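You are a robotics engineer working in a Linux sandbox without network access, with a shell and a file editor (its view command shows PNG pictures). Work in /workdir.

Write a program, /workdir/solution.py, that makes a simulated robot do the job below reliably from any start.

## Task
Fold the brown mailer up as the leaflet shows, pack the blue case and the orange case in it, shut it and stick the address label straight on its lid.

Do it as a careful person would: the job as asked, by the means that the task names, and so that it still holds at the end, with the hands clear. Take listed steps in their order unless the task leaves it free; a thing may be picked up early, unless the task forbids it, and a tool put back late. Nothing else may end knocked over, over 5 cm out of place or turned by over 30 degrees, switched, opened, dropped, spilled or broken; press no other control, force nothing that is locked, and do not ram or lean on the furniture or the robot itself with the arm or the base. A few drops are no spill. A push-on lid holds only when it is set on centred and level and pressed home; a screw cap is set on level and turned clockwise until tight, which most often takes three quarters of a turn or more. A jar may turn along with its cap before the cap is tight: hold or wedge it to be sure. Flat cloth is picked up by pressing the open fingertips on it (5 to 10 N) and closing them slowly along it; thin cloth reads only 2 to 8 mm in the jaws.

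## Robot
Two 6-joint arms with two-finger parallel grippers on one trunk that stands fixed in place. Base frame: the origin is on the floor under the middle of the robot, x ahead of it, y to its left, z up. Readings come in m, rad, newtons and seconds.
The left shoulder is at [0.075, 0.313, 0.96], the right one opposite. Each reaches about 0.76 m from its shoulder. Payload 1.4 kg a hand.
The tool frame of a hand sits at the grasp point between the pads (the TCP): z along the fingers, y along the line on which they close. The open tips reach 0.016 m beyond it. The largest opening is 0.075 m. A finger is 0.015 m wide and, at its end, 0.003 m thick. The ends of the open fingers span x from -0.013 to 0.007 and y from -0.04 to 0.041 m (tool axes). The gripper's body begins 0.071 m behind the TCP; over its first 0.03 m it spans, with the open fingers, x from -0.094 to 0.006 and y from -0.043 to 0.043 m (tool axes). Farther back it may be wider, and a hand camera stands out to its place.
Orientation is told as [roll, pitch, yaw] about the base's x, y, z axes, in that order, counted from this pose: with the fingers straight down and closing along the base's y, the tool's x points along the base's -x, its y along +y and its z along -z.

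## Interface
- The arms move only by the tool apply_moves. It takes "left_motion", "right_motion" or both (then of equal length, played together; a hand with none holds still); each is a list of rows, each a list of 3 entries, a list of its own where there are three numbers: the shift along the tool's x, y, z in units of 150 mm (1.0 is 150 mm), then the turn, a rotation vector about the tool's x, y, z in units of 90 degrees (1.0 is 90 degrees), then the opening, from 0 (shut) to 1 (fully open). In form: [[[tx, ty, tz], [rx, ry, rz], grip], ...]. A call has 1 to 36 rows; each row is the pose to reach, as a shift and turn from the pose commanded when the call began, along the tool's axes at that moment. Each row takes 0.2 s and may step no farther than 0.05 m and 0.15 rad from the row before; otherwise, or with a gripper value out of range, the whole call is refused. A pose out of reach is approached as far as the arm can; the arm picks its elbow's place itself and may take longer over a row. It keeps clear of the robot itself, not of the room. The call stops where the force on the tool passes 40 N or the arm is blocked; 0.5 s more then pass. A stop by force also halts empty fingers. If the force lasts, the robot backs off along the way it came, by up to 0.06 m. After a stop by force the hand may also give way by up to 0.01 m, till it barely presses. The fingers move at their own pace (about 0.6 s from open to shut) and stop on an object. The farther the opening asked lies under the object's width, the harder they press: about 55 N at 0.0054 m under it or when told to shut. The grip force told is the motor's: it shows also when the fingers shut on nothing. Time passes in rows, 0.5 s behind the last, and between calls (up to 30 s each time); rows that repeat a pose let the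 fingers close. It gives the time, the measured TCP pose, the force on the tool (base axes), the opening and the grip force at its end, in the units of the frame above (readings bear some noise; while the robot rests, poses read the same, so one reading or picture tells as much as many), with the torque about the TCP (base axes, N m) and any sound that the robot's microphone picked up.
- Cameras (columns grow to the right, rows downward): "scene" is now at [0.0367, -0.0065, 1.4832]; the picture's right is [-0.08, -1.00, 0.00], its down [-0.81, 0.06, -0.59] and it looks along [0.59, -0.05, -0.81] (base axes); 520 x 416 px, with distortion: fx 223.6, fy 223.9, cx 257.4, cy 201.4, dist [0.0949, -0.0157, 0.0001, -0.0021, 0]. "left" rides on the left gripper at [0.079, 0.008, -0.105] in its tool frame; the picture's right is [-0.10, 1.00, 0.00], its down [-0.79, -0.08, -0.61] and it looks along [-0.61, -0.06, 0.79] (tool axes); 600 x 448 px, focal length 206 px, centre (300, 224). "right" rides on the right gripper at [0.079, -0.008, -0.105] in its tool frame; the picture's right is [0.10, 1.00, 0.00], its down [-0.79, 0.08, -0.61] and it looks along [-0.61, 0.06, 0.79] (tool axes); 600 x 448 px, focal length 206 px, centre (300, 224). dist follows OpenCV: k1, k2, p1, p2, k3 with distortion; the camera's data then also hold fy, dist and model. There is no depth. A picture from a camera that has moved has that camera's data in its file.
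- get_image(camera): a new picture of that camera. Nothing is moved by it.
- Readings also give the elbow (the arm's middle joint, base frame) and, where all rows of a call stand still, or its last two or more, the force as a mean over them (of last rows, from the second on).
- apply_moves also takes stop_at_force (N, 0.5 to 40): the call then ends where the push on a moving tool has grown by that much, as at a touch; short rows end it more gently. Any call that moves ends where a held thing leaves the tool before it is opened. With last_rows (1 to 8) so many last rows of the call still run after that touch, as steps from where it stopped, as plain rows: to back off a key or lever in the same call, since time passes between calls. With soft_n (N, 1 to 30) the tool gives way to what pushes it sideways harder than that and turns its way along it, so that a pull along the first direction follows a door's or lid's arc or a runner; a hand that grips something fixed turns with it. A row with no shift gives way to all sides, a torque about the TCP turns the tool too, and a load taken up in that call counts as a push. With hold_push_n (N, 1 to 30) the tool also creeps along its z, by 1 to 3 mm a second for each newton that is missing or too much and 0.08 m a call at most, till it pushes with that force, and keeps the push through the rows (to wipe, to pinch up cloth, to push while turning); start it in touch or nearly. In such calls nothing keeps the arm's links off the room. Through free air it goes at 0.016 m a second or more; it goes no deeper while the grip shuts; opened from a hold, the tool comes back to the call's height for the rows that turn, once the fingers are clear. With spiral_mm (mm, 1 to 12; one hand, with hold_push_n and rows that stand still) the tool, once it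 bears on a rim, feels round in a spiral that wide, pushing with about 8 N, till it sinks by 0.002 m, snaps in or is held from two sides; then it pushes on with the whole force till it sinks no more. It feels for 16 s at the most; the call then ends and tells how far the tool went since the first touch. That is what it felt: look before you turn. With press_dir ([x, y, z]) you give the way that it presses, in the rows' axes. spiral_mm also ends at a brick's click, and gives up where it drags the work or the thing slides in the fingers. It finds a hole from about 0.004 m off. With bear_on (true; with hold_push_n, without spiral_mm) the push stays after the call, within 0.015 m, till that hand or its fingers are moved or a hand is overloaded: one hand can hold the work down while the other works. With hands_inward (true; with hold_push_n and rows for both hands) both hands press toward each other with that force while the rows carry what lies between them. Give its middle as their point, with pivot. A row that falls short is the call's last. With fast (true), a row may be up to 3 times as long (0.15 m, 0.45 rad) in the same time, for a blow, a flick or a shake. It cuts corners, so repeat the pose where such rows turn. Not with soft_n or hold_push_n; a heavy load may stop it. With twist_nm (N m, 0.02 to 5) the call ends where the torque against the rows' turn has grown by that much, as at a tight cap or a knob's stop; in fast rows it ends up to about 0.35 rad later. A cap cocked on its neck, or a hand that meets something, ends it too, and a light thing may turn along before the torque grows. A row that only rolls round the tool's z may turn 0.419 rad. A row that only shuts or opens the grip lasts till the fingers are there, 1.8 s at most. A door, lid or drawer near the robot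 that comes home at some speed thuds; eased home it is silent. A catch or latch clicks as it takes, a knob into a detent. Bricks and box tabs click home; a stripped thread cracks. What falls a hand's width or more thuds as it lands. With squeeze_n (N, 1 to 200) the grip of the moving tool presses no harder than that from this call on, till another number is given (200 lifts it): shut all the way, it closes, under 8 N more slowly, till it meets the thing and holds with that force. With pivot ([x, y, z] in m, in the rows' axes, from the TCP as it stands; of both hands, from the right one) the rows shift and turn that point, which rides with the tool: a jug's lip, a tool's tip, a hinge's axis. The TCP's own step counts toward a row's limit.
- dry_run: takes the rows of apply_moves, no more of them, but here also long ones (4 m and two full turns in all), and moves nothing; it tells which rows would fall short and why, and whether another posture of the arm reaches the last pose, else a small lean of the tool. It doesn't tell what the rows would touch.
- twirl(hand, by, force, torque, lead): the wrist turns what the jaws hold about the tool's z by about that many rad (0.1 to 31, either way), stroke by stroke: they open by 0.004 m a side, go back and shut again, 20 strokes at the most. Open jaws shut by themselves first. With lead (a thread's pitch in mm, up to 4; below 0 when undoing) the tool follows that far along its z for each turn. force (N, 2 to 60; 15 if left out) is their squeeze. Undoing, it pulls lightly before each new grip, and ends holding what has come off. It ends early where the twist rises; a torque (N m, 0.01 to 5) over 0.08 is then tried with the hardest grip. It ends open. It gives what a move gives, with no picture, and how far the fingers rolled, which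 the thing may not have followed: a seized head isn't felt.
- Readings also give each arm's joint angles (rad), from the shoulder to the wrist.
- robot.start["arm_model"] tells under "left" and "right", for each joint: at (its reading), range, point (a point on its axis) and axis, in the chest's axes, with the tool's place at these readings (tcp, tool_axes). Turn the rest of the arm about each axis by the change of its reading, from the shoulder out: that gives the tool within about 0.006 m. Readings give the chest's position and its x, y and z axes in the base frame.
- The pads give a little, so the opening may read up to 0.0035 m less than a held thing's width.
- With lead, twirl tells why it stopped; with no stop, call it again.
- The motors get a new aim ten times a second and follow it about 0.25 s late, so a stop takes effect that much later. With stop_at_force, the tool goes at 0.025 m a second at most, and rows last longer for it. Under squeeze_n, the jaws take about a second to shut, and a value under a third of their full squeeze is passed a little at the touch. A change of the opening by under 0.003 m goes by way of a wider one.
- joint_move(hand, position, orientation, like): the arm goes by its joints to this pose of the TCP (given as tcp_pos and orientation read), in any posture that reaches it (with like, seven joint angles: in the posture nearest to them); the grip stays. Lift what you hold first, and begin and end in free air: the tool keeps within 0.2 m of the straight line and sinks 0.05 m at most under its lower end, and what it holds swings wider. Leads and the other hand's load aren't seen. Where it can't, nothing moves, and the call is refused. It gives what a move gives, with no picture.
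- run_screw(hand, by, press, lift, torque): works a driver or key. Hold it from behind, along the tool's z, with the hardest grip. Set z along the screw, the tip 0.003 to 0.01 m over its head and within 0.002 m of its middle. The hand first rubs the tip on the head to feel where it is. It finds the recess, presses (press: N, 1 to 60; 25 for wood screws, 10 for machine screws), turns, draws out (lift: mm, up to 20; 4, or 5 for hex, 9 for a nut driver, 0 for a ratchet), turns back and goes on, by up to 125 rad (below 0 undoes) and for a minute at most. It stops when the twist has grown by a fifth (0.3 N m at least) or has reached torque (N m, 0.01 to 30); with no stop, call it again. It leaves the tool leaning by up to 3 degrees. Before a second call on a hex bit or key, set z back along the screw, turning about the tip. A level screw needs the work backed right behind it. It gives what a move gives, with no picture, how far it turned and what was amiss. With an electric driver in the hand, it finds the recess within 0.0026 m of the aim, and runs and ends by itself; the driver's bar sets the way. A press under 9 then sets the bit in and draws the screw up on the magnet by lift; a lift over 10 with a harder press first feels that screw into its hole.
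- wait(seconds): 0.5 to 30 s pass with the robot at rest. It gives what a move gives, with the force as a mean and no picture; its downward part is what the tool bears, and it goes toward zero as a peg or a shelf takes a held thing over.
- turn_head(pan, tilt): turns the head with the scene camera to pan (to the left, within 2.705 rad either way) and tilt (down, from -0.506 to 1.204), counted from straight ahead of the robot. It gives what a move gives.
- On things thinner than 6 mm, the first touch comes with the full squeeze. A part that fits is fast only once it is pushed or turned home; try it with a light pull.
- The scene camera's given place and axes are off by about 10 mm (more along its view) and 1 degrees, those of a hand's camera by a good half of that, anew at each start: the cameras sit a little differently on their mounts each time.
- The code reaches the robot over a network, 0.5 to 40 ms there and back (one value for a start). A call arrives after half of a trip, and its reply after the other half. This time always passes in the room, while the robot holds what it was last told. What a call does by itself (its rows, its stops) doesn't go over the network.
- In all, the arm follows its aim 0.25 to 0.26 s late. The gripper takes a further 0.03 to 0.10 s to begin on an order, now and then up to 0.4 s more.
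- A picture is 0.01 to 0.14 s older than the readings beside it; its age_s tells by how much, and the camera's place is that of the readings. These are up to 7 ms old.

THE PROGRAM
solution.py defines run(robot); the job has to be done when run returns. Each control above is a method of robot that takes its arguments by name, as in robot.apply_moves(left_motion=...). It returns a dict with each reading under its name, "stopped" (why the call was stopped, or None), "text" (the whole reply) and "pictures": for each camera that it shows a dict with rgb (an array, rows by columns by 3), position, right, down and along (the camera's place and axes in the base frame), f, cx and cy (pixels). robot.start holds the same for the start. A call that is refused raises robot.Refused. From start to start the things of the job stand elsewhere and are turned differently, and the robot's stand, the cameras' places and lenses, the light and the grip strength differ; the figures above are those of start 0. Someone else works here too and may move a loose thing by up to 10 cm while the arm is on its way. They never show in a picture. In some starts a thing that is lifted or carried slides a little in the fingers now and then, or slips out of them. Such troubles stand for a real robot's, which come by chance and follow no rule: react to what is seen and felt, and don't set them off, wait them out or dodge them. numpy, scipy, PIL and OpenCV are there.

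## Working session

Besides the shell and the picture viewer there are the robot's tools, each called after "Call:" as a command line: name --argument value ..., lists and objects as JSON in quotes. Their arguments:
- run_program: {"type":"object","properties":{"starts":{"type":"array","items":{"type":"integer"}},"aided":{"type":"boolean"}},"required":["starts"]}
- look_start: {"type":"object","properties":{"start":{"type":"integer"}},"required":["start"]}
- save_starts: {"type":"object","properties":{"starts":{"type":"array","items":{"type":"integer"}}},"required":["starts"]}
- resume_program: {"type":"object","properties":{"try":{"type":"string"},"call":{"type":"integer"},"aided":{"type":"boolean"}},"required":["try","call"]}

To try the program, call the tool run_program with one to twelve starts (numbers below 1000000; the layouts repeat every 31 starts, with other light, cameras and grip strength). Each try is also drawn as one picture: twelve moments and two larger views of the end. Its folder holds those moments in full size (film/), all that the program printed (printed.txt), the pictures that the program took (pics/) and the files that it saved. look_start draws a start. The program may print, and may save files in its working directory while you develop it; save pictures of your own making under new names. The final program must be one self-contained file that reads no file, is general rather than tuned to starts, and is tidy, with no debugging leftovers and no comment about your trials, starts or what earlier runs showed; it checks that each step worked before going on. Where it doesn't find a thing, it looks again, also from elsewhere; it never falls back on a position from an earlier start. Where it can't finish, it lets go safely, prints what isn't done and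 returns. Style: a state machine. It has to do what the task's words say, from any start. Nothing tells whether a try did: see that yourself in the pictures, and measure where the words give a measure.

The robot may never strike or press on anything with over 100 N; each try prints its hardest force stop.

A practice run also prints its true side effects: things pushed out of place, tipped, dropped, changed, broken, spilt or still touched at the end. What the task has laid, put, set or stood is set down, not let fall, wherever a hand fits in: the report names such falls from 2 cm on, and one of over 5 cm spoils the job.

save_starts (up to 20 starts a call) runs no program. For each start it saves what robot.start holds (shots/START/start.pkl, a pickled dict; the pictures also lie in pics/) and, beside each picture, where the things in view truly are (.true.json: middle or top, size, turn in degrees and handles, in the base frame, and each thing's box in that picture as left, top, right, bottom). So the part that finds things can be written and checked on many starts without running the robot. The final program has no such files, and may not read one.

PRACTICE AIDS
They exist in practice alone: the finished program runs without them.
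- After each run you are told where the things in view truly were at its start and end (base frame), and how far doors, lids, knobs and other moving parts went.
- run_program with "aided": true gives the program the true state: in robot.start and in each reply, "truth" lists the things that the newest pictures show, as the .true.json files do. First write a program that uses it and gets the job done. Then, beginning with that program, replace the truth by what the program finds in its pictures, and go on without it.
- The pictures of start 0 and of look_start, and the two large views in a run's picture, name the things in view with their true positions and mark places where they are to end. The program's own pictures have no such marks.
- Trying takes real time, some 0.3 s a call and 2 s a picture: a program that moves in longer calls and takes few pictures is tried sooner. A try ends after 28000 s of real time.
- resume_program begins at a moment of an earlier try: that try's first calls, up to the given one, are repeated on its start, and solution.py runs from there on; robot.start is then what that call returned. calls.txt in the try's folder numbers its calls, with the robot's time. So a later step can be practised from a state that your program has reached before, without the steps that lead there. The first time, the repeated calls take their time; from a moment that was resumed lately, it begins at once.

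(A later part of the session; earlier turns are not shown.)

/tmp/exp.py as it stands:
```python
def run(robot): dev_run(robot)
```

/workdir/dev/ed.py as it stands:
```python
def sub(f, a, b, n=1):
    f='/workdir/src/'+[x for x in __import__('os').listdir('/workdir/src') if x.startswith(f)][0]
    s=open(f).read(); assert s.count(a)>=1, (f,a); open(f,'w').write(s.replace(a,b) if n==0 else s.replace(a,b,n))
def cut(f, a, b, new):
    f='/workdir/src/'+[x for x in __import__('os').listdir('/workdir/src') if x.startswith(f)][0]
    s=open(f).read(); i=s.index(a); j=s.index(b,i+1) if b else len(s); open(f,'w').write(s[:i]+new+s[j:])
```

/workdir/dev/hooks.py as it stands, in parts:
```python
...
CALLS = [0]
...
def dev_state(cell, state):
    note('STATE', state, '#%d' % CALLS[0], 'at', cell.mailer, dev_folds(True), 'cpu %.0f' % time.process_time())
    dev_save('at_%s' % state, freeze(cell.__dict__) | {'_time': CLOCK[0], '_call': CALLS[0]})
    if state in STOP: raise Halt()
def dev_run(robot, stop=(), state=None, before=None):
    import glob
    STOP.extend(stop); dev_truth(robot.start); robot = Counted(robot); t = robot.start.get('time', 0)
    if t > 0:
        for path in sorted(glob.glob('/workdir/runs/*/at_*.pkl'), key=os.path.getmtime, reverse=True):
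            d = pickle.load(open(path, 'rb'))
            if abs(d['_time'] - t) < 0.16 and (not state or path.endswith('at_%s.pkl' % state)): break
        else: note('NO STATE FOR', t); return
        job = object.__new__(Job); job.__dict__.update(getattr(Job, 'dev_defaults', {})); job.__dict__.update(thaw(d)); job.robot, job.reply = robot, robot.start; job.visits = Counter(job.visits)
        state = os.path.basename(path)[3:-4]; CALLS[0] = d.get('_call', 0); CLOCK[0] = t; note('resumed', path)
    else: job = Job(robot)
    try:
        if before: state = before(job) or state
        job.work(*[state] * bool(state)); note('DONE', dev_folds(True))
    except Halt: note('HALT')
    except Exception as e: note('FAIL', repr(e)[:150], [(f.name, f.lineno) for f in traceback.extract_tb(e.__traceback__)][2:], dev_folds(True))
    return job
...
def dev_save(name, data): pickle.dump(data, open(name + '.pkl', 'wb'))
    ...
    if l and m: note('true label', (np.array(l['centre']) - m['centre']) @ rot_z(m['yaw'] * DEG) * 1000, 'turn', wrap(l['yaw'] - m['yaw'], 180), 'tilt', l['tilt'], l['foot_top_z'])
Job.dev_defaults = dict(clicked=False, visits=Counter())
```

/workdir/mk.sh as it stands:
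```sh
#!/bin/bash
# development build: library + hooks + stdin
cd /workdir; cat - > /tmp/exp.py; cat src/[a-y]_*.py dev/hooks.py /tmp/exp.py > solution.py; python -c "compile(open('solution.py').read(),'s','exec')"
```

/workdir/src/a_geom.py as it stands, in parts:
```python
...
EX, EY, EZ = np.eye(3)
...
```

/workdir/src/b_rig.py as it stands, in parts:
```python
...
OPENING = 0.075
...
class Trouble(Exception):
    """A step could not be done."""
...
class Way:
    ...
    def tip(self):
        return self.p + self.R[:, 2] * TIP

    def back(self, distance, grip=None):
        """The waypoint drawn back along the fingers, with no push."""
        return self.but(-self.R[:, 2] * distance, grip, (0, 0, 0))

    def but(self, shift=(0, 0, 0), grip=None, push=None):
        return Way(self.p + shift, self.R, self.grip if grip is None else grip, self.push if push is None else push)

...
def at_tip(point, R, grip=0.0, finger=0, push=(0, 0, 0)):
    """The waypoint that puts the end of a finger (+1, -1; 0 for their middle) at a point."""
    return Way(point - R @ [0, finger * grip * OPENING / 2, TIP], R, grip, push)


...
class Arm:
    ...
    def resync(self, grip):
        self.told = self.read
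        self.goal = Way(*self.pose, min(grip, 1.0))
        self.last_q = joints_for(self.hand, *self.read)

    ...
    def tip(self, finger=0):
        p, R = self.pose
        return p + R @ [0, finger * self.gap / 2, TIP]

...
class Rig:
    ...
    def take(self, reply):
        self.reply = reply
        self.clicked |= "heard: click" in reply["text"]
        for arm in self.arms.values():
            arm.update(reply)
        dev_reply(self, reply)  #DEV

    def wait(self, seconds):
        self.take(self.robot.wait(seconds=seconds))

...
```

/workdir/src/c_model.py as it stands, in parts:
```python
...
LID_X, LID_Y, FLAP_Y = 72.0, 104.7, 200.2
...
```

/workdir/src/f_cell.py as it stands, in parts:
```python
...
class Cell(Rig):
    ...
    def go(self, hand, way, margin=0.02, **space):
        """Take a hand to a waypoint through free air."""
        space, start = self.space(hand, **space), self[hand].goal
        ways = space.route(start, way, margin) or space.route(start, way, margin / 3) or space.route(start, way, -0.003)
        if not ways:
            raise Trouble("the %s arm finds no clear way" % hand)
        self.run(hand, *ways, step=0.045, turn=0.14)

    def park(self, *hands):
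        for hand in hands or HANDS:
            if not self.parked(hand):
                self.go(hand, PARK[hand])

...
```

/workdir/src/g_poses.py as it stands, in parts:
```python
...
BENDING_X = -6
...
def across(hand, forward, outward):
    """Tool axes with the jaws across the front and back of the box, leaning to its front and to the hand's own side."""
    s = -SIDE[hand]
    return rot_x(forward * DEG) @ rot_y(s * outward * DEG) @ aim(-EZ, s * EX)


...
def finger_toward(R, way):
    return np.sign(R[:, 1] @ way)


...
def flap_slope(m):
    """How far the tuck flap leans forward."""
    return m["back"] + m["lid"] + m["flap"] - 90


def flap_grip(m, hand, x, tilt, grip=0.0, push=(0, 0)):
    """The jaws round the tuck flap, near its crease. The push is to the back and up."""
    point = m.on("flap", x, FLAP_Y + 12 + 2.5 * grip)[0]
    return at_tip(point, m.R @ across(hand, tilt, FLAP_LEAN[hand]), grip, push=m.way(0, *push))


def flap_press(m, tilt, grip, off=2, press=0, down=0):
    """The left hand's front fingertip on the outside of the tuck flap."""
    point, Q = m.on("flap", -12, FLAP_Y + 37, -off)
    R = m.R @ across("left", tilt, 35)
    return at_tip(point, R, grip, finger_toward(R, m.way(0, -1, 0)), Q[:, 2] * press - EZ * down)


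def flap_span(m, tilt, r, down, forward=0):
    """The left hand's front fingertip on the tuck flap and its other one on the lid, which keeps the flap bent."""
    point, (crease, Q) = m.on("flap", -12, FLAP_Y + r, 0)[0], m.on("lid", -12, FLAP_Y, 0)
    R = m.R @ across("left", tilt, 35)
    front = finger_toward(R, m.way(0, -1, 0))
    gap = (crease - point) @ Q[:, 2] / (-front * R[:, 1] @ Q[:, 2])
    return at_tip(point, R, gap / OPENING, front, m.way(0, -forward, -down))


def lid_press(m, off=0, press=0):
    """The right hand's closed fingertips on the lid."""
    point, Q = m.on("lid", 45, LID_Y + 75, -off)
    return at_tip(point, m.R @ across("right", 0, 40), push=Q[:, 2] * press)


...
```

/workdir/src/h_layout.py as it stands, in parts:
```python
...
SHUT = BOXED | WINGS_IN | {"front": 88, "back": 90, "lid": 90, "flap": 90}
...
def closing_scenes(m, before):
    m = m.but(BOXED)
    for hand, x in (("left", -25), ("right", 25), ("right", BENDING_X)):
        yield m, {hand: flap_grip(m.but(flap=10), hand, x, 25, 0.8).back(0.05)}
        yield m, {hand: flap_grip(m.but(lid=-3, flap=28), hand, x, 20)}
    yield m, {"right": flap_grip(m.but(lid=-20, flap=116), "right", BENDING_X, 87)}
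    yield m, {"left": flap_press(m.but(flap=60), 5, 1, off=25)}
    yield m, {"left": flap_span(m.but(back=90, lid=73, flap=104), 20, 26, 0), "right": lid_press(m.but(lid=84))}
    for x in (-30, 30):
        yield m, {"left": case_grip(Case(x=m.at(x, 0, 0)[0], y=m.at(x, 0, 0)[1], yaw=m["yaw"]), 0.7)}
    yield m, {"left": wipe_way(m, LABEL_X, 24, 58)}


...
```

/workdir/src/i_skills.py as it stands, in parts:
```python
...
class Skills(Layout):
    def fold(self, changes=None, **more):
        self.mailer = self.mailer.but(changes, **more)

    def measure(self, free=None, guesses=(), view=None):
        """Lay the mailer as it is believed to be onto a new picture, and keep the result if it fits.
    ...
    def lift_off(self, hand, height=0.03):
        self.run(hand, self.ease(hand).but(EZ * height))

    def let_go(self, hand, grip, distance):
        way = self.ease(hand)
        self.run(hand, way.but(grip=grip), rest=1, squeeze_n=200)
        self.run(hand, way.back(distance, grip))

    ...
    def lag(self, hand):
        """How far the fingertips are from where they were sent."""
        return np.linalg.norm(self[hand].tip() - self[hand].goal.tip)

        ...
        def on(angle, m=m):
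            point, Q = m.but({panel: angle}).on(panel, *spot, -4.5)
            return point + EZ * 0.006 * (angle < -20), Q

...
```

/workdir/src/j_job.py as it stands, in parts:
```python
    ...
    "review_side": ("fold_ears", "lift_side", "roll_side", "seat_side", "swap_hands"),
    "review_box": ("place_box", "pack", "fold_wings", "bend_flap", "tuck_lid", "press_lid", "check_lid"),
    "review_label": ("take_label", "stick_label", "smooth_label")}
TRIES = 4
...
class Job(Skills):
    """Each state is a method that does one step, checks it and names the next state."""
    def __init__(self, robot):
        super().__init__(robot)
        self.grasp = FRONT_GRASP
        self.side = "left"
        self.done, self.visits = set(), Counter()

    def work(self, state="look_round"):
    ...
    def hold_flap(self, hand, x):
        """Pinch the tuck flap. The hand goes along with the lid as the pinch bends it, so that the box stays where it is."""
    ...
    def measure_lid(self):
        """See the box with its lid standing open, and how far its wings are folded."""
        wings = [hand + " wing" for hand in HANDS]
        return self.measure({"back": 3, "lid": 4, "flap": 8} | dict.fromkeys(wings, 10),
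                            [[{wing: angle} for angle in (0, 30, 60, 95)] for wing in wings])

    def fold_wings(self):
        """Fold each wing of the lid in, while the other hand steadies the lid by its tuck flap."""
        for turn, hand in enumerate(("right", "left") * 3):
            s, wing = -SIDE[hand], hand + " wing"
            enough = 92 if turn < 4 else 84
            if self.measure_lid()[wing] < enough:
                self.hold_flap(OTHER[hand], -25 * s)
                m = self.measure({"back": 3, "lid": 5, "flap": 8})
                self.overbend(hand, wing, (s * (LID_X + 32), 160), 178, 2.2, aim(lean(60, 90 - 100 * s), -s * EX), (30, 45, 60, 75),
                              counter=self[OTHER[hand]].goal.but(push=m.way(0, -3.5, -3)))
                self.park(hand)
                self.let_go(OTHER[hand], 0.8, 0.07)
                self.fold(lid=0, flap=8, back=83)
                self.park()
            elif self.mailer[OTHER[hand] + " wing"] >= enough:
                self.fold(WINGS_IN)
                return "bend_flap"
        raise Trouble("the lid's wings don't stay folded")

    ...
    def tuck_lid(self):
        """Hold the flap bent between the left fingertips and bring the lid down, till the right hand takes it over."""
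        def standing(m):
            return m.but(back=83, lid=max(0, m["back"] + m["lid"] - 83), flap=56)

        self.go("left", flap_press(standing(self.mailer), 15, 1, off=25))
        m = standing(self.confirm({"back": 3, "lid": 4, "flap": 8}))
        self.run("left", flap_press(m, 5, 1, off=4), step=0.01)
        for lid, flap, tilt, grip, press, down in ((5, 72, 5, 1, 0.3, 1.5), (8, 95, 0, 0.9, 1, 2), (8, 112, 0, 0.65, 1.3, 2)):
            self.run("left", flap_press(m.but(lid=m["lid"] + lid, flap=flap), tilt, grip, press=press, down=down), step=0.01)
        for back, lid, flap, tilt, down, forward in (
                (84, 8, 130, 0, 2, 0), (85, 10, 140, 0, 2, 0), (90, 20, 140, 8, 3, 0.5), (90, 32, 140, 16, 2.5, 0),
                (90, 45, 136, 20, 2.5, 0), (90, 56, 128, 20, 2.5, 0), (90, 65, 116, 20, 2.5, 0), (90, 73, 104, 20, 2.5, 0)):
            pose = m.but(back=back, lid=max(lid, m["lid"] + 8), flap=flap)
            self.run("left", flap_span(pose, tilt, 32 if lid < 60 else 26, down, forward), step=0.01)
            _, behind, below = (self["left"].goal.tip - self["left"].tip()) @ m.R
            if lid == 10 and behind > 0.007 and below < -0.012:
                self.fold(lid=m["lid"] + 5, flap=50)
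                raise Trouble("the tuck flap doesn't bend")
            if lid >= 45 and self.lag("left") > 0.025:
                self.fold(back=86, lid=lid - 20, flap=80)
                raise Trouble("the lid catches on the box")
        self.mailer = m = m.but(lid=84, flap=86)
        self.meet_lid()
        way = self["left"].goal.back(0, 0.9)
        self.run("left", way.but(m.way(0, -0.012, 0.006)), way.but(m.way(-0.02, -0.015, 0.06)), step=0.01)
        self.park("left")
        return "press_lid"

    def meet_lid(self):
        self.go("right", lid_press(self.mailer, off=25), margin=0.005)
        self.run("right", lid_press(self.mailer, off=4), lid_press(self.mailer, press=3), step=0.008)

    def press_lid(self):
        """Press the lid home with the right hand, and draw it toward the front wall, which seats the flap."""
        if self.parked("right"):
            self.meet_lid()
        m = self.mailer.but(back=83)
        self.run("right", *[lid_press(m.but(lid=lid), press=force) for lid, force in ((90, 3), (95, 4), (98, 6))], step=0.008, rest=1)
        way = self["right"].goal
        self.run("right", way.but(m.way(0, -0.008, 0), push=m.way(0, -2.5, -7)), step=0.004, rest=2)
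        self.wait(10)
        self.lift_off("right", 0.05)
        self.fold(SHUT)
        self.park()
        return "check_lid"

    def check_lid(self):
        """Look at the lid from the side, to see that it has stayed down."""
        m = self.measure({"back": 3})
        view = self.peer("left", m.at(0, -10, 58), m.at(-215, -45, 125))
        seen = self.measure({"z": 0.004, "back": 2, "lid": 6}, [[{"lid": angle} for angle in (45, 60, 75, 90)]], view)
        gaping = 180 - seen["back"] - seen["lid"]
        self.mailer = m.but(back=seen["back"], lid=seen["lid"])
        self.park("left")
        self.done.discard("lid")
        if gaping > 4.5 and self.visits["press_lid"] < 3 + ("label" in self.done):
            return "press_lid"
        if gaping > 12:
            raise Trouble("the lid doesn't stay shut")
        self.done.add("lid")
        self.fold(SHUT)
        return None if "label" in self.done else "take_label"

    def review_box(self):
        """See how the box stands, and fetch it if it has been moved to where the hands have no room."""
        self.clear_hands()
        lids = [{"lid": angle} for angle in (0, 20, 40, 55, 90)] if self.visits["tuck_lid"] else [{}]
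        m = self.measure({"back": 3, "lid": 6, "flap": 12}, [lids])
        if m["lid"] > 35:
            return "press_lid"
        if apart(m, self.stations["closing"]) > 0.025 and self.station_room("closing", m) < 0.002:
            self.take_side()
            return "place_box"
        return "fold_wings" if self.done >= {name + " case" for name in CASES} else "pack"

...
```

```bash
cd /workdir; cp -r src src_bak_2200; python - <<'E'
exec(open('/workdir/dev/ed.py').read())
cut('g', 'def flap_span(', 'def lid_press(', '''def flap_span(m, tilt, grip, inward=0):
    """The left hand's front fingertip on the tuck flap and its other one on the lid, which keeps the flap bent.
    The push is along the lid."""
    (root, F), (crease, Q) = m.on("flap", -12, FLAP_Y, 0), m.on("lid", -12, FLAP_Y, 0)
    R = m.R @ across("left", tilt, 35)
    front = finger_toward(R, m.way(0, -1, 0))
    r = (crease - root + front * R[:, 1] * grip * OPENING) @ Q[:, 2] / (F[:, 1] @ Q[:, 2])
    return at_tip(root + F[:, 1] * r, R, grip, front, -Q[:, 1] * inward)


''')
sub('h', 'flap_span(m.but(back=90, lid=73, flap=104), 20, 26, 0)', 'flap_span(m.but(lid=78, flap=112), 45, 0.32)')
cut('j', '        for back, lid, flap, tilt, down, forward in (', '    def meet_lid(self):', '''        m = m.but(back=84, lid=m["lid"] + 9, flap=117)
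        self.run("left", flap_span(m, 0, 0.37, 5), flap_span(m, 0, 0.32, 6), step=0.01, rest=1)
        _, behind, below = (self["left"].goal.tip - self["left"].tip()) @ m.R
        if behind > 0.007 and below < 0:
            self.fold(lid=m["lid"] - 4, flap=50)
            raise Trouble("the tuck flap doesn't bend")
        for lid, tilt, inward in ((25, 8, 3), (38, 18, 2), (50, 28, 1.5), (60, 36, 1), (69, 42, 1), (78, 46, 1)):
            self.run("left", flap_span(m.but(lid=max(lid, m["lid"])), tilt, 0.32, inward), step=0.01)
            if lid > 40 and self.lag("left") > 0.025:
                self.fold(back=86, lid=lid - 20, flap=80)
                raise Trouble("the lid catches on the box")
        self.run("left", flap_span(m.but(lid=80, flap=92), 46, 0.45), rest=1)
        self.mailer = m.but(back=83, lid=84, flap=86)
        self.meet_lid()
        self.run("left", self["left"].goal.back(0.02), self["left"].goal.back(0.05).but(EZ * 0.02), step=0.01)
        self.park("left")
        return "press_lid"

''')
cut('j', '        seen = self.measure({"z": 0.004, "back": 2, "lid": 6}', '    def review_box(self):', '''        stances = [{"lid": lid, "flap": flap} for lid in (30, 45, 60) for flap in (0, 25, 55)]
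        stances += [{"lid": lid, "flap": 90} for lid in (75, 90)]
        seen = self.measure({"z": 0.004, "back": 2, "lid": 6, "flap": 10}, [stances], view)
        gaping = 180 - seen["back"] - seen["lid"]
        self.mailer = m.but({name: seen[name] for name in ("back", "lid", "flap")})
        self.park("left")
        self.done.discard("lid")
        if 4.5 < gaping < 18 and self.presses < 3:
            return "press_lid"
        if gaping > 12:
            return "open_lid"
        self.done.add("lid")
        self.fold(SHUT)
        return None if "label" in self.done else "take_label"

    def open_lid(self):
        """Raise a lid whose flap has missed the box, and hold it upright till it stays so."""
        if self.visits["open_lid"] > TRIES:
            raise Trouble("the lid doesn't stay shut")
        self.hold_flap("right", BENDING_X)
        m = self.mailer
        tilt = flap_slope(m)

        def way(lid, down):
            return flap_grip(m.but(back=83, lid=lid, flap=tilt + 7 - lid), "right", BENDING_X, tilt, push=(0, -down))

        self.run("right", *[way(lid, 2.5 * (lid < 20)) for lid in np.linspace(m["back"] + m["lid"] - 83, -12, 7)], step=0.012)
        self.wait(10)
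        self.run("right", way(10, 0), step=0.02)
        self.let_go("right", 0.8, 0.07)
        self.fold(back=83, lid=10, flap=45)
        self.park()
        return "fold_wings"

''')
sub('j', '''        if m["lid"] > 35:
            return "press_lid"''', '''        if m["lid"] > 28:
            return "check_lid"''')
sub('j', '"tuck_lid", "press_lid", "check_lid"),', '"tuck_lid", "press_lid", "check_lid", "open_lid"),')
sub('j', '''        self.side = "left"
        self.done''', '''        self.side = "left"
        self.presses = 0
        self.done''')
sub('j', '''        self.wait(10)
        self.lift_off("right", 0.05)
''', '''        self.wait(10)
        self.presses += 1
        self.lift_off("right", 0.05)
''')
sub('j', '''        self.go("left", flap_press(standing(self.mailer), 15, 1, off=25))
''', '''        self.presses = 0
        self.go("left", flap_press(standing(self.mailer), 15, 1, off=25))
''')
sub('j', '''        self.done.add("lid")
        self.fold(SHUT)
''', '''        self.done.add("lid")
        self.presses = 0
        self.fold(SHUT)
''')
sub('j', '''            if self.measure_lid()[wing] < enough:
                self.hold_flap''', '''            before = self.measure_lid()
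            if before[wing] < enough:
                self.hold_flap''')
sub('j', 'self.fold(lid=0, flap=8, back=83)', 'self.fold(back=83, lid=0, flap=max(8, before["flap"]))')
E
sed -i 's/Job.dev_defaults = dict(clicked=False,/Job.dev_defaults = dict(presses=0, clicked=False,/' dev/hooks.py
./mk.sh <<'E'
def run(robot): dev_run(robot, stop=['take_label'])
E
cat /tmp/b.py
```

```text
exec(open('/workdir/dev/lib.py').read())
import sys
N=[]
def note(*a): N.append(a)
S=pickle.load(open('/tmp/orange.pkl','rb')); c=object.__new__(Cell)
for thr in map(float,sys.argv[1:]):
    TINTS['orange']=(0,1,0.4,thr); rows=[]; bad=[]
    for r in S:
        v=object.__new__(View); v.__dict__.update(r['view']); v.rgb=np.float32(cv2.imdecode(v.rgb,-1)); v.open=np.float32(cv2.imdecode(v.open,-1))
        t=r['truth']['orange case']; T=Case(x=t['centre'][0],y=t['centre'][1],yaw=t['yaw'])
        if (v.outline(T)*v.open).sum()<0.8*v.outline(T).sum() or not v.outline(T).any(): continue
        k=c.find_case('orange',v); fit=N[-1][3]; k=fit.thing
        e=(np.linalg.norm(k.middle-T.middle)*1000,abs(wrap(k['yaw']-T['yaw'],180)),float(N[-1][2][7:]),fit.count,fit.share,r['camera']=='scene'); rows.append(e)
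        if e[0]>9 or e[1]>9: bad.append('%s/%s%d:%.0f,%.0f,%.2f'%(r['run'].replace('_start',':'),r['camera'][0],r['n'],e[0],e[1],e[4]))
    rows=np.array(rows)
    for sc in (1,0):
        x=rows[rows[:,5]==sc]; print(thr,'scene' if sc else 'hand',len(x),'err50/95',np.percentile(x[:,:2],[50,95],axis=0).round(1).T.tolist(),'fill/n/share 0,5,50%',np.percentile(x[:,2:5],[0,5,50],axis=0).round(2).T.tolist())
    print('  bad',*bad[:12],flush=True)
```

Call:
resume_program --try "107_start37" --call 417 --aided true

```text
start 37: the program ran to its end; ended at 812 s after 28 calls; force stops 0; side effects: none; picture: runs/108_start37/film.png
truly, at the start (base frame, m): brown mailer middle [0.394, 0.131, 0.741], turned -153.0 degrees; blue case middle [0.527, 0.323, 0.748], turned -1.0 degrees; brown mailer inside top [0.396, 0.128, 0.743], turned -153.0 degrees; orange case middle [0.42, 0.329, 0.748], turned -82.0 degrees; address label middle [0.481, -0.253, 0.815], turned -62.0 degrees; brown mailer front wall middle [0.359, 0.199, 0.741], turned to 0.0 degrees (shut 90.0, open 0.0); brown mailer right inner wall middle [0.242, 0.052, 0.741], turned to -0.0 degrees (shut 90.0, open 0.0); brown mailer right back ear middle [0.339, 0.017, 0.741], turned to 0.0 degrees (shut 90.0, open 0.0); brown mailer right wall top middle [0.268, 0.066, 0.741], turned to -0.0 degrees (shut 90.0, open 0.0); brown mailer right outer wall middle [0.296, 0.08, 0.741], turned to -0.0 degrees (shut 90.0, open 0.0); brown mailer right front ear middle [0.27, 0.151, 0.741], turned to -0.0 degrees (shut 90.0, open 0.0); brown mailer right lid wing middle [0.383, -0.047, 0.741], turned to 0.0 degrees (shut 90.0, open 0.0); brown mailer left front ear middle [0.45, 0.245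, 0.741], turned to -0.0 degrees (shut 90.0, open 0.0); brown mailer back wall middle [0.43, 0.063, 0.741], turned to -0.0 degrees (shut 90.0, open 0.0); brown mailer left outer wall middle [0.493, 0.182, 0.741], turned to -0.0 degrees (shut 90.0, open 0.0); brown mailer lid middle [0.465, -0.004, 0.741], turned to -0.0 degrees (shut 90.0, open 0.0)
truly, at the end (base frame, m): address label middle [0.481, -0.253, 0.815], turned -62.0 degrees; yellow lead middle [0.263, 0.562, 0.743]; green lead middle [0.347, 0.562, 0.743]; green knurled adaptor middle [0.41, -0.625, 0.767], turned -90.0 degrees; brown mailer left wall top middle [0.471, 0.178, 0.797], turned to 83.1 degrees (shut 90.0, open 0.0); brown mailer left front ear middle [0.439, 0.177, 0.77], turned to 89.5 degrees (shut 90.0, open 0.0); yellow plug middle [0.286, 0.688, 0.747], turned 1.0 degrees; green plug middle [0.324, 0.688, 0.747], turned 178.0 degrees; label feeder middle [0.524, -0.231, 0.777], turned -62.0 degrees; green plug middle [0.37, 0.688, 0.747], turned 1.0 degrees; brown mailer left outer wall middle [0.471, 0.181, 0.769], turned to 89.4 degrees (shut 90.0, open 0.0); brown mailer left inner wall middle [0.471, 0.174, 0.771], turned to 96.1 degrees (shut 90.0, open 0.0); brown mailer left lid wing middle [0.477, 0.166, 0.777], turned to 99.8 degrees (shut 90.0, open 0.0); yellow knurled adaptor middle [0.53, -0.625, 0.767], turned -90.0 degrees; fittings board middle [0.5, -0.655, 0.748], turned -90.0 degrees; brown mailer front wall middle [0.42, 0.096, 0.768], turned to 81.7 degrees (shut 90.0, open 0.0)
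truly, parts that move: brown mailer front wall turns from 90 (shut) to 0 (open) degrees: 0 at the start, -3 to 86.7 on the way, 81.7 at the end; brown mailer right inner wall turns from 90 (shut) to 0 (open) degrees: -0 at the start, -0 to 111.4 on the way, 99.4 at the end; brown mailer right back ear turns from 90 (shut) to 0 (open) degrees: 0 at the start, -4.3 to 157.3 on the way, 89.4 at the end; brown mailer right wall top turns from 90 (shut) to 0 (open) degrees: -0 at the start, -0 to 86.3 on the way, 79.7 at the end; brown mailer right outer wall turns from 90 (shut) to 0 (open) degrees: -0 at the start, -2.2 to 91.2 on the way, 89.5 at the end; brown mailer right front ear turns from 90 (shut) to 0 (open) degrees: -0 at the start, -0 to 154.3 on the way, 89.4 at the end; brown mailer right lid wing turns from 90 (shut) to 0 (open) degrees: 0 at the start, -0.1 to 154.7 on the way, 92.1 at the end; brown mailer left front ear turns from 90 (shut) to 0 (open) degrees: -0 at the start, -1.5 to 153.9 on the way, 89.5 at the end
```

```bash
cd /workdir; ./l 37 | cut -c1-150
```

```text
/workdir/runs/108_start37
 755 resumed /workdir/runs/107_start37/at_tuck_lid.pkl
 755 STATE tuck_lid #417 at <x 466 y 99 yaw -84 plate 0 front 82 z 0 roll 0 pitch 0 back 83 lid 1 flap 56> lfe 89 li 96 lo 89 lt 83 lw 100 cpu 1
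 759   .go l(-12 91 202) lag(0 -2 -4) g74.5 back 82 flap 61 lbe 89 rbe 89 rt 80 rw 92 | m -3 2 -0 0d
 759   fit n413/0.83 m -3 2 -0 0d back 83(82) lid 1(1) flap 56(61)
 761   .tuck_lid l(-11 77 180) lag(1 -2 -3) g74.5  | m -3 2 -0 0d
 762   .tuck_lid l(-11 63 167) lag(1 1 -4) g74.4 flap 76 lid 8 | m -3 2 -0 0d
 763   .tuck_lid l(-11 48 145) lag(1 -1 -6) g67.6 flap 99 lid 14 | m -3 2 -0 0d
 764   .tuck_lid l(-11 45 140) lag(1 2 0) g48.7 flap 112 lid 11 | m -3 2 -0 0d
 765   .tuck_lid l(-12 37 139) lag(0 -2 -2) g24.6 flap 117 | m -3 2 -0 0d
 766   .tuck_lid l(-11 23 136) lag(1 5 4) g24.8 lid 21 | m -3 2 -0 0d
 767   .tuck_lid l(-11 9 130) lag(1 6 8) g24.2 front 82 lid 31 | m -3 2 -0 0d
 768   .tuck_lid l(-8 -0 121) lag(4 9 11) g24.4 lid 43 | m -1 6 -0 -1d
 769   .tuck_lid l(-7 -9 111) lag(5 9 13) g24.4 lid 53 | m 0 8 -0 -1d
 770   .tuck_lid l(-7 -16 94) lag(5 6 9) g24.5 flap 108 lid 66 | m 2 12 -0 -3d
 771   .tuck_lid l(-8 -23 79) lag(4 3 7) g24.1 flap 100 lid 78 | m 2 12 -0 -3d
 772   .tuck_lid l(-8 -29 77) lag(4 5 9) g34.5 flap 88 | m 1 12 -0 -3d
 777   .go r(45 -11 101) lag(0 0 2) g0.0 rfe 89 ri 99 | m 1 12 -0 -3d
 778   .meet_lid r(45 -18 73) lag(0 -2 -2) g0.0 lid 87 ro 90 | m 1 12 -0 -3d
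 780   .tuck_lid l(-40 -64 113) lag(1 -1 -3) g34.3 back 84 | m 1 11 -0 -2d
 785 STATE press_lid #435 at <x 466 y 100 yaw -84 plate 0 front 82 z 0 roll 0 pitch 0 back 83 lid 84 flap 86> back 84 flap 86 front 82 lbe 89 lfe 89 l
 787   .press_lid r(47 -20 54) lag(2 -1 -2) g0.0 flap 80 lid 99 | m 1 11 -0 -2d
 788   .press_lid r(47 -30 55) lag(2 -3 -2) g0.0  | m 2 7 -0 -5d
 800   .ease r(46 -27 57) lag(1 0 0) g0.0  | m 2 7 -0 -5d
 801   .lift_off r(48 -26 109) lag(3 1 2) g0.0 flap 83 lid 95 | m 2 7 -0 -5d
 805 STATE check_lid #441 at <x 466 y 100 yaw -84 plate 0 front 88 z 0 roll 0 pitch 0 back 90 lid 90 flap 90> back 85 flap 83 front 82 lbe 89 lfe 90 l
 805   fit n400/0.94 m -4 1 -0 0d back 86(85)
 805 peer room 30
 809   fit n211/0.96 m -1 8 -1 1d z 0() back 84(85) lid 95(95) flap 90(83)
 812 STATE take_label #445 at <x 472 y 94 yaw -89 plate 0 front 88 z 0 roll 0 pitch 0 back 90 lid 90 flap 90> back 85 flap 83 front 82 lbe 89 lfe 90 l
 812 HALT
```

Call:
resume_program --try "107_start31" --call 424 --aided true

```text
start 31: the program ran to its end; ended at 749 s after 0 calls; force stops 0; side effects: none; picture: runs/109_start31/film.png
truly, at the start (base frame, m): brown mailer middle [0.465, 0.047, 0.741], turned -126.0 degrees; blue case middle [0.493, 0.319, 0.748], turned 154.0 degrees; brown mailer inside top [0.468, 0.044, 0.743], turned -126.0 degrees; orange case middle [0.668, 0.281, 0.748], turned -102.0 degrees; address label middle [0.542, -0.262, 0.815], turned -116.0 degrees; brown mailer right inner wall middle [0.364, -0.093, 0.741], turned to -0.0 degrees (shut 90.0, open 0.0); brown mailer right wall top middle [0.382, -0.068, 0.741], turned to -0.0 degrees (shut 90.0, open 0.0); brown mailer right outer wall middle [0.4, -0.043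, 0.741], turned to -0.0 degrees (shut 90.0, open 0.0); brown mailer right front ear middle [0.344, 0.009, 0.741], turned to -0.0 degrees (shut 90.0, open 0.0); brown mailer left front ear middle [0.463, 0.173, 0.741], turned to -0.0 degrees (shut 90.0, open 0.0); brown mailer front wall middle [0.403, 0.092, 0.741], turned to 0.0 degrees (shut 90.0, open 0.0); brown mailer right back ear middle [0.467, -0.08, 0.741], turned to 0.0 degrees (shut 90.0, open 0.0); brown mailer left outer wall middle [0.53, 0.137, 0.741], turned to -0.0 degrees (shut 90.0, open 0.0); brown mailer left wall top middle [0.548, 0.162, 0.741], turned to -0.0 degrees (shut 90.0, open 0.0); brown mailer right lid wing middle [0.535, -0.117, 0.741], turned to 0.0 degrees (shut 90.0, open 0.0); brown mailer left inner wall middle [0.566, 0.186, 0.741], turned to -0.0 degrees (shut 90.0, open 0.0)
truly, at the end (base frame, m): brown mailer middle [0.479, 0.064, 0.741], turned -83.0 degrees; blue case middle [0.479, 0.035, 0.751], turned 98.0 degrees; brown mailer inside top [0.483, 0.064, 0.743], turned -83.0 degrees; orange case middle [0.479, 0.096, 0.751], turned -81.0 degrees; address label middle [0.542, -0.262, 0.815], turned -116.0 degrees; yellow lead middle [0.413, 0.512, 0.743]; green lead middle [0.497, 0.512, 0.743]; yellow plug middle [0.39, 0.638, 0.747], turned 5.0 degrees; yellow plug middle [0.436, 0.638, 0.747], turned 1.0 degrees; green plug middle [0.474, 0.638, 0.747], turned 177.0 degrees; brown mailer left wall top middle [0.47, 0.144, 0.797], turned to 79.7 degrees (shut 90.0, open 0.0); brown mailer left lid wing middle [0.47, 0.132, 0.808], turned to 100.1 degrees (shut 90.0, open 0.0); brown mailer left front ear middle [0.438, 0.14, 0.77], turned to 89.7 degrees (shut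 90.0, open 0.0); label feeder middle [0.585, -0.282, 0.777], turned -116.0 degrees; brown mailer left outer wall middle [0.469, 0.147, 0.769], turned to 89.6 degrees (shut 90.0, open 0.0); green plug middle [0.52, 0.638, 0.747], turned 1.0 degrees
truly, parts that move: brown mailer right inner wall turns from 90 (shut) to 0 (open) degrees: -0 at the start, -0 to 111 on the way, 99.5 at the end; brown mailer right wall top turns from 90 (shut) to 0 (open) degrees: -0 at the start, -0.1 to 83.6 on the way, 79.6 at the end; brown mailer right outer wall turns from 90 (shut) to 0 (open) degrees: -0 at the start, -1.6 to 91 on the way, 89.6 at the end; brown mailer right front ear turns from 90 (shut) to 0 (open) degrees: -0 at the start, -0 to 151.7 on the way, 89.7 at the end; brown mailer left front ear turns from 90 (shut) to 0 (open) degrees: -0 at the start, -0.9 to 151.6 on the way, 89.7 at the end; brown mailer front wall turns from 90 (shut) to 0 (open) degrees: 0 at the start, -3.7 to 86.2 on the way, 81.3 at the end; brown mailer right back ear turns from 90 (shut) to 0 (open) degrees: 0 at the start, -4.8 to 154.4 on the way, 89.4 at the end; brown mailer left outer wall turns from 90 (shut) to 0 (open) degrees: -0 at the start, -0 to 90.5 on the way, 89.6 at the end
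```

```bash
cd /workdir; ./l 31 | cut -c1-150 | grep -v "\.go"
```

```text
/workdir/runs/109_start31
   0 NO STATE FOR 748.600
```

```bash
cd /workdir; python - <<'E'
s=open('dev/hooks.py').read()
s=s.replace("def dev_run(robot, stop=(), state=None, before=None):","def dev_run(robot, stop=(), state=None, before=None, pkl=None):")
s=s.replace("for path in sorted(glob.glob('/workdir/runs/*/at_*.pkl'), key=os.path.getmtime, reverse=True):","for path in [pkl] if pkl else sorted(glob.glob('/workdir/runs/*/at_*.pkl'), key=os.path.getmtime, reverse=True):")
s=s.replace("if abs(d['_time'] - t) < 0.16 and (not state or path.endswith('at_%s.pkl' % state)): break","if pkl or abs(d['_time'] - t) < 0.16 and (not state or 'at_%s' % state in path): break")
s=s.replace("state = os.path.basename(path)[3:-4];","state = state or os.path.basename(path)[3:-4].split('-')[0];")
s=s.replace("    else: job = Job(robot)\n","""        if pkl:
            job.take(robot.start)
            for a in job.arms.values(): a.resync(a.gap / OPENING); a.holds = 0.0
    else: job = Job(robot)
""")
s=s.replace("dev_save('at_%s' % state, freeze","dev_save('at_%s' % state + ('-%d' % CALLS[0]) * os.path.exists('at_%s.pkl' % state), freeze")
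open('dev/hooks.py','w').write(s)
E
./mk.sh <<'E'
def before(job):
    job.fold(SHUT); job.visits["tuck_lid"] = 1
def run(robot): dev_run(robot, stop=['take_label'], state='check_lid', pkl='/workdir/runs/107_start31/at_tuck_lid.pkl', before=before)
E
```

```text
(no output)
```

Call:
resume_program --try "107_start31" --call 424 --aided true

```text
start 31: the program ran to its end; ended at 946 s after 96 calls; force stops 0; side effects: none; picture: runs/110_start31/film.png
truly, at the start (base frame, m): brown mailer middle [0.465, 0.047, 0.741], turned -126.0 degrees; blue case middle [0.493, 0.319, 0.748], turned 154.0 degrees; brown mailer inside top [0.468, 0.044, 0.743], turned -126.0 degrees; orange case middle [0.668, 0.281, 0.748], turned -102.0 degrees; address label middle [0.542, -0.262, 0.815], turned -116.0 degrees; brown mailer right inner wall middle [0.364, -0.093, 0.741], turned to -0.0 degrees (shut 90.0, open 0.0); brown mailer right wall top middle [0.382, -0.068, 0.741], turned to -0.0 degrees (shut 90.0, open 0.0); brown mailer right outer wall middle [0.4, -0.043, 0.741], turned to -0.0 degrees (shut 90.0, open 0.0); brown mailer right front ear middle [0.344, 0.009, 0.741], turned to -0.0 degrees (shut 90.0, open 0.0); brown mailer left front ear middle [0.463, 0.173, 0.741], turned to -0.0 degrees (shut 90.0, open 0.0); brown mailer front wall middle [0.403, 0.092, 0.741], turned to 0.0 degrees (shut 90.0, open 0.0); brown mailer right back ear middle [0.467, -0.08, 0.741], turned to 0.0 degrees (shut 90.0, open 0.0); brown mailer left outer wall middle [0.53, 0.137, 0.741], turned to -0.0 degrees (shut 90.0, open 0.0); brown mailer left wall top middle [0.548, 0.162, 0.741], turned to -0.0 degrees (shut 90.0, open 0.0); brown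 mailer right lid wing middle [0.535, -0.117, 0.741], turned to 0.0 degrees (shut 90.0, open 0.0); brown mailer left inner wall middle [0.566, 0.186, 0.741], turned to -0.0 degrees (shut 90.0, open 0.0)
truly, at the end (base frame, m): brown mailer middle [0.709, -0.005, 0.741], turned -141.0 degrees; blue case middle [0.684, -0.02, 0.751], turned 41.0 degrees; brown mailer inside top [0.712, -0.009, 0.743], turned -141.0 degrees; orange case middle [0.736, 0.015, 0.751], turned -137.0 degrees; address label middle [0.542, -0.262, 0.815], turned -116.0 degrees; yellow lead middle [0.413, 0.512, 0.743]; green lead middle [0.497, 0.512, 0.743]; yellow plug middle [0.39, 0.638, 0.747], turned 5.0 degrees; yellow plug middle [0.436, 0.638, 0.747], turned 1.0 degrees; green plug middle [0.474, 0.638, 0.747], turned 177.0 degrees; label feeder middle [0.585, -0.282, 0.777], turned -116.0 degrees; green knurled adaptor middle [0.56, -0.675, 0.767], turned -90.0 degrees
truly, parts that move: brown mailer right inner wall turns from 90 (shut) to 0 (open) degrees: -0 at the start, -0 to 99.6 on the way, 99.6 at the end; brown mailer right wall top turns from 90 (shut) to 0 (open) degrees: -0 at the start, -0 to 79.6 on the way, 79.5 at the end; brown mailer right outer wall turns from 90 (shut) to 0 (open) degrees: -0 at the start, -0 to 89.6 on the way, 89.5 at the end; brown mailer right front ear turns from 90 (shut) to 0 (open) degrees: -0 at the start, -0 to 89.8 on the way, 89.5 at the end; brown mailer left front ear turns from 90 (shut) to 0 (open) degrees: -0 at the start, -0 to 89.8 on the way, 89.5 at the end; brown mailer front wall turns from 90 (shut) to 0 (open) degrees: 0 at the start, 0 to 81.5 on the way, 81.5 at the end; brown mailer right back ear turns from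 90 (shut) to 0 (open) degrees: 0 at the start, 0 to 0 on the way, 0 at the end; brown mailer left outer wall turns from 90 (shut) to 0 (open) degrees: -0 at the start, -0 to 89.6 on the way, 89.5 at the end
Stopped, as the left hand has no room to look from. Not done: lid, label.
```

```bash
cd /workdir; ./l 31 | cut -c1-130 | grep -v "\.go"
```

```text
/workdir/runs/110_start31
 749 resumed /workdir/runs/107_start31/at_tuck_lid.pkl
 749 STATE check_lid #400 at <x 466 y 66 yaw -81 plate 0 front 88 z 0 roll 0 pitch 0 back 90 lid 90 flap 90> lfe 90 li 100 lo 90 l
 749   fit n343/0.84 m 2 -1 -0 0d back 91()
 749 peer room 30
 752   fit n177/0.72 m 5 6 -2 1d z 2() back 91(90) lid 58(54) flap 2(24)
 756 STATE open_lid #404 at <x 480 y 66 yaw -83 plate 0 front 88 z 0 roll 0 pitch 0 back 91 lid 58 flap 2> back 90 flap 24 front 8
 762   fit n251/0.91 m 3 -1 -0 0d back 91(90) lid 58(54) flap 2(24)
 764   .hold_flap r(-3 -46 110) lag(3 1 -0) g60.0  | m 3 -1 -0 0d
 766   .shut r(-4 -41 113) lag(2 3 0) g11.3 flap 18 | m 3 -1 -0 0d
 767   .shut r(-4 -40 115) lag(2 4 2) g2.4 flap 3 lid 58 | m 3 -1 -0 0d
 768   .hold_flap r(-3 -46 104) lag(3 -2 -9) g2.4 flap -6 lid 65 | m 3 -1 -0 0d
 771   .open_lid r(-7 71 143) lag(-1 -6 -10) g2.4 flap 28 lid 31 | m -2 77 -0 1d
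 783   .open_lid r(1 39 142) lag(7 -2 -15) g2.4 flap 22 lid 36 | m 10 52 1 -1d
 784   .ease r(1 39 142) lag(7 -2 -16) g2.4  | m 10 52 1 -1d
 785   .let_go r(-2 40 155) lag(4 -0 -3) g59.8 lid 43 | m 10 52 -0 -1d
 786   .let_go r(44 -1 184) lag(2 2 1) g59.8  | m 10 52 -0 -1d
 792 STATE fold_wings #417 at <x 480 y 67 yaw -83 plate 0 front 88 z 0 roll 0 pitch 0 back 83 lid 10 flap 45> back 89 flap 21 fron
 792   fit n283/0.61 m 3 -1 -0 0d back 87(89) lid 13(43) flap 43(21) lw 95(100) rw 86(100)
 797   fit n214/0.71 m 2 -1 -0 0d back 87(89) lid 13(43) flap 43(21)
 799   .hold_flap l(-28 25 159) lag(-3 2 -0) g59.7  | m 2 -1 -0 0d
 800   .shut l(-27 28 158) lag(-2 3 0) g25.7  | m 2 -1 -0 0d
 801   .shut l(-28 28 159) lag(-3 3 1) g0.0  | m 2 -1 -0 0d
 801 TROUBLE Trouble('the left hand missed the tuck flap') [('fold_wings', 2334), ('hold_flap', 2318)] back 89 flap 21 front 81 lf
 801 STATE review_box #423 at <x 534 y 65 yaw -84 plate 0 front 88 z 0 roll 0 pitch 0 back 87 lid 13 flap 43> back 89 flap 21 fron
 803   .withdraw l(-61 -10 190) lag(-2 3 1) g0.0  | m 2 -1 -0 0d
 807   fit n349/0.90 m 3 -1 -0 0d back 90(89) lid 53(43) flap 43(21)
 807 STATE check_lid #426 at <x 533 y 66 yaw -84 plate 0 front 88 z 0 roll 0 pitch 0 back 90 lid 53 flap 43> back 89 flap 21 front
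 807   fit n357/0.91 m 3 -1 -0 0d back 90(89)
 807 peer room 30
 811   fit n134/0.79 m 6 5 -2 0d z 2() back 90(89) lid 43(43) flap 24(21)
 816 STATE open_lid #430 at <x 534 y 66 yaw -84 plate 0 front 88 z 0 roll 0 pitch 0 back 90 lid 43 flap 24> back 89 flap 21 front 
 821   fit n191/0.95 m 3 -1 -0 0d back 90(89) lid 43(43) flap 24(21)
 823   .hold_flap r(-3 -28 132) lag(3 1 -0) g61.1  | m 3 -1 -0 0d
 824   .shut r(-3 -23 133) lag(3 1 -2) g26.6  | m 3 -1 -0 0d
 825   .shut r(-4 -22 134) lag(2 1 -1) g2.1  | m 3 -1 -0 0d
 826   .hold_flap r(-2 -28 125) lag(4 -4 -10) g2.2 flap 9 lid 50 | m 3 2 -0 0d
 829   .open_lid r(-6 71 144) lag(0 -5 -9) g2.2 back 86 flap 32 lid 31 | m -1 70 -0 1d
 841   .open_lid r(1 39 143) lag(7 -1 -15) g2.2 flap 24 lid 39 | m 10 49 1 -1d
 842   .ease r(1 39 142) lag(7 -2 -16) g2.2  | m 10 49 1 -1d
 843   .let_go r(-2 41 153) lag(4 0 -5) g59.8 lid 43 | m 10 48 -0 -1d
 844   .let_go r(45 -1 185) lag(2 2 2) g59.8  | m 10 48 -0 -1d
 849 STATE fold_wings #443 at <x 534 y 66 yaw -84 plate 0 front 88 z 0 roll 0 pitch 0 back 83 lid 10 flap 45> back 85 flap 24 fron
 849   fit n249/0.48 m 4 62 -0 -0d back 87(85) lid 12(43) flap 34(24) lw 87(100) rw 87(100)
 849 TROUBLE Trouble("the mailer doesn't look as it should") [('fold_wings', 2332), ('measure_lid', 2324), ('measure', 1558)] back
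 849 STATE review_box #444 at <x 534 y 66 yaw -84 plate 0 front 88 z 0 roll 0 pitch 0 back 83 lid 10 flap 45> back 85 flap 24 fron
 849   fit n441/0.87 m 3 -1 -0 -0d back 78(85) lid 54(43) flap 44(24)
 849 STATE check_lid #445 at <x 583 y 64 yaw -85 plate 0 front 88 z 0 roll 0 pitch 0 back 78 lid 54 flap 44> back 85 flap 24 front
 849   fit n441/0.87 m 3 -1 -0 -0d back 78(85)
 849 peer room 30
 854   fit n129/0.81 m 2 5 4 0d z -4() back 78(85) lid 52(43) flap 18(24)
 858 STATE open_lid #449 at <x 583 y 64 yaw -85 plate 0 front 88 z 0 roll 0 pitch 0 back 78 lid 52 flap 18> back 85 flap 24 front 
 863   fit n232/0.90 m 4 -1 -0 1d back 78(85) lid 54(43) flap 18(24)
 865   .hold_flap r(-3 -13 135) lag(3 1 1) g59.7  | m 4 -1 -0 1d
 866   .shut r(-4 -11 134) lag(2 2 1) g25.0  | m 4 -1 -0 1d
 867   .shut r(-3 -9 134) lag(3 3 1) g1.8  | m 4 0 -0 1d
 868   .hold_flap r(-1 -15 123) lag(5 -3 -10) g2.3 flap 12 lid 52 | m 4 2 -0 1d
 872   .open_lid r(-5 71 140) lag(1 -6 -12) g2.3 back 83 flap 31 lid 33 | m 1 60 -0 2d
 883   .open_lid r(2 38 140) lag(8 -3 -18) g2.3 flap 24 lid 40 | m 11 37 1 1d
 884   .ease r(2 37 140) lag(8 -3 -18) g2.3  | m 11 37 1 -0d
 885   .let_go r(-1 39 149) lag(5 -2 -9) g59.8 lid 43 | m 11 37 -0 -0d
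 886   .let_go r(46 0 185) lag(4 3 1) g59.8  | m 11 37 -0 -0d
 891 STATE fold_wings #462 at <x 582 y 65 yaw -86 plate 0 front 88 z 0 roll 0 pitch 0 back 83 lid 10 flap 45> back 83 flap 25 fron
 891   fit n285/0.56 m 2 32 -0 -1d back 91(83) lid 18(43) flap 26(25) lw 87(100) rw 89(100)
 896   fit n298/0.84 m 1 0 -0 -1d back 97(83) lid 23(43) flap 14(25)
 896 TROUBLE Moved('the mailer has been moved') [('fold_wings', 2334), ('hold_flap', 2312), ('confirm', 1566)] back 83 flap 25 fro
 896 STATE review_box #465 at <x 620 y 58 yaw -85 plate 0 front 88 z 0 roll 0 pitch 0 back 97 lid 23 flap 14> back 83 flap 25 fron
 898   .withdraw l(-93 -91 231) lag(-2 3 1) g71.1  | m 1 0 -0 -1d
 902   fit n405/0.79 m 2 0 -0 -1d back 99(83) lid 20(43) flap 15(25)
 907   fit n235/0.88 m 1 0 -0 -1d back 99(83) lid 20(43) flap 15(25)
 908   .take_side l(-85 -13 12) lag(-5 2 -2) g33.7  | m 19 33 -0 -16d
 909   .shut l(-85 -13 12) lag(-5 2 -2) g0.0  | m 19 33 -0 -16d
 909 TROUBLE Trouble("the left hand didn't get hold of the side wall") [('review_box', 2457), ('take_side', 1701)] back 83 flap 25
 909 STATE review_box #472 at <x 620 y 58 yaw -85 plate 0 front 88 z 0 roll 0 pitch 0 back 99 lid 20 flap 15> back 83 flap 25 fron
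 911   .withdraw l(-87 -56 52) lag(-3 2 1) g0.0  | m 19 33 -0 -16d
 916   fit n407/0.85 m 1 1 -0 0d back 99(83) lid 21(44) flap 14(25)
 921   fit n337/0.90 m 0 1 -0 0d back 99(83) lid 21(44) flap 14(25)
 922   .take_side l(-87 -14 13) lag(-7 1 -1) g33.4  | m 16 37 -0 -18d
 923   .shut l(-86 -15 12) lag(-6 0 -2) g0.1  | m 16 37 -0 -18d
 923 TROUBLE Trouble("the left hand didn't get hold of the side wall") [('review_box', 2457), ('take_side', 1701)] back 83 flap 25
 923 STATE review_box #479 at <x 653 y 42 yaw -101 plate 0 front 88 z 0 roll 0 pitch 0 back 99 lid 21 flap 14> back 83 flap 25 fro
 925   .withdraw l(-90 -60 51) lag(-4 1 0) g0.1  | m 16 37 -0 -18d
 930   fit n370/0.83 m 1 3 -0 -0d back 96(83) lid 26(44) flap 11(25)
 935   fit n319/0.89 m 1 2 -0 0d back 91(83) lid 33(44) flap 9(25)
 936   .take_side l(-91 -1 46) lag(-11 14 32) g33.9  | m 11 33 -0 -21d
 938   .shut l(-86 -14 18) lag(-6 1 4) g0.0  | m 11 33 -0 -22d
 938 TROUBLE Trouble("the left hand didn't get hold of the side wall") [('review_box', 2457), ('take_side', 1701)] back 83 flap 25
 938 STATE review_box #486 at <x 686 y 21 yaw -119 plate 0 front 88 z 0 roll 0 pitch 0 back 91 lid 33 flap 9> back 83 flap 25 fron
 939   .withdraw l(-91 -59 57) lag(-6 0 1) g0.0  | m 11 33 -0 -22d
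 944   fit n470/0.85 m 1 3 -0 -1d back 84(83) lid 42(45) flap 1(25)
 944 STATE check_lid #489 at <x 708 y -2 yaw -140 plate 0 front 88 z 0 roll 0 pitch 0 back 84 lid 42 flap 1> back 83 flap 25 front
 944   fit n467/0.85 m 1 3 -0 -1d back 84(83)
 944 peer room -263
 944 TROUBLE Trouble('the left hand has no room to look from') [('check_lid', 2413), ('peer', 992)] back 83 flap 25 front 82 lfe 9
 944 STATE review_box #490 at <x 708 y -2 yaw -140 plate 0 front 88 z 0 roll 0 pitch 0 back 84 lid 42 flap 1> back 83 flap 25 fron
 944   fit n464/0.85 m 1 3 -0 -1d back 84(83) lid 42(45) flap 0(25)
 944 STATE check_lid #491 at <x 708 y -2 yaw -140 plate 0 front 88 z 0 roll 0 pitch 0 back 84 lid 42 flap 0> back 83 flap 25 front
 944   fit n464/0.85 m 1 3 -0 -1d back 84(83)
 944 peer room -263
 944 TROUBLE Trouble('the left hand has no room to look from') [('check_lid', 2413), ('peer', 992)] back 83 flap 25 front 82 lfe 9
 944 STATE review_box #492 at <x 708 y -2 yaw -140 plate 0 front 88 z 0 roll 0 pitch 0 back 84 lid 42 flap 0> back 83 flap 25 fron
 944   fit n465/0.84 m 1 3 -0 -1d back 84(83) lid 42(45) flap 0(25)
 944 STATE check_lid #493 at <x 708 y -2 yaw -140 plate 0 front 88 z 0 roll 0 pitch 0 back 84 lid 42 flap 0> back 83 flap 25 front
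 944   fit n462/0.85 m 1 3 -0 -1d back 84(83)
 944 peer room -263
 944 TROUBLE Trouble('the left hand has no room to look from') [('check_lid', 2413), ('peer', 992)] back 83 flap 25 front 82 lfe 9
 944 STATE review_box #494 at <x 708 y -2 yaw -140 plate 0 front 88 z 0 roll 0 pitch 0 back 84 lid 42 flap 0> back 83 flap 25 fron
 944   fit n469/0.86 m 1 3 -0 -0d back 84(83) lid 42(45) flap 0(25)
 944 STATE check_lid #495 at <x 708 y -2 yaw -141 plate 0 front 88 z 0 roll 0 pitch 0 back 84 lid 42 flap 0> back 83 flap 25 front
 944   fit n469/0.86 m 1 3 -0 -1d back 84(83)
 944 peer room -263
 944 TROUBLE Trouble('the left hand has no room to look from') [('check_lid', 2413), ('peer', 992)] back 83 flap 25 front 82 lfe 9
 944 GAVE UP
 944 DONE back 83 flap 25 front 82 lfe 90 li 100 lo 90 lt 80 lw 100 lid 45 rfe 90 ri 100 ro 90 rt 80 rw 100
```

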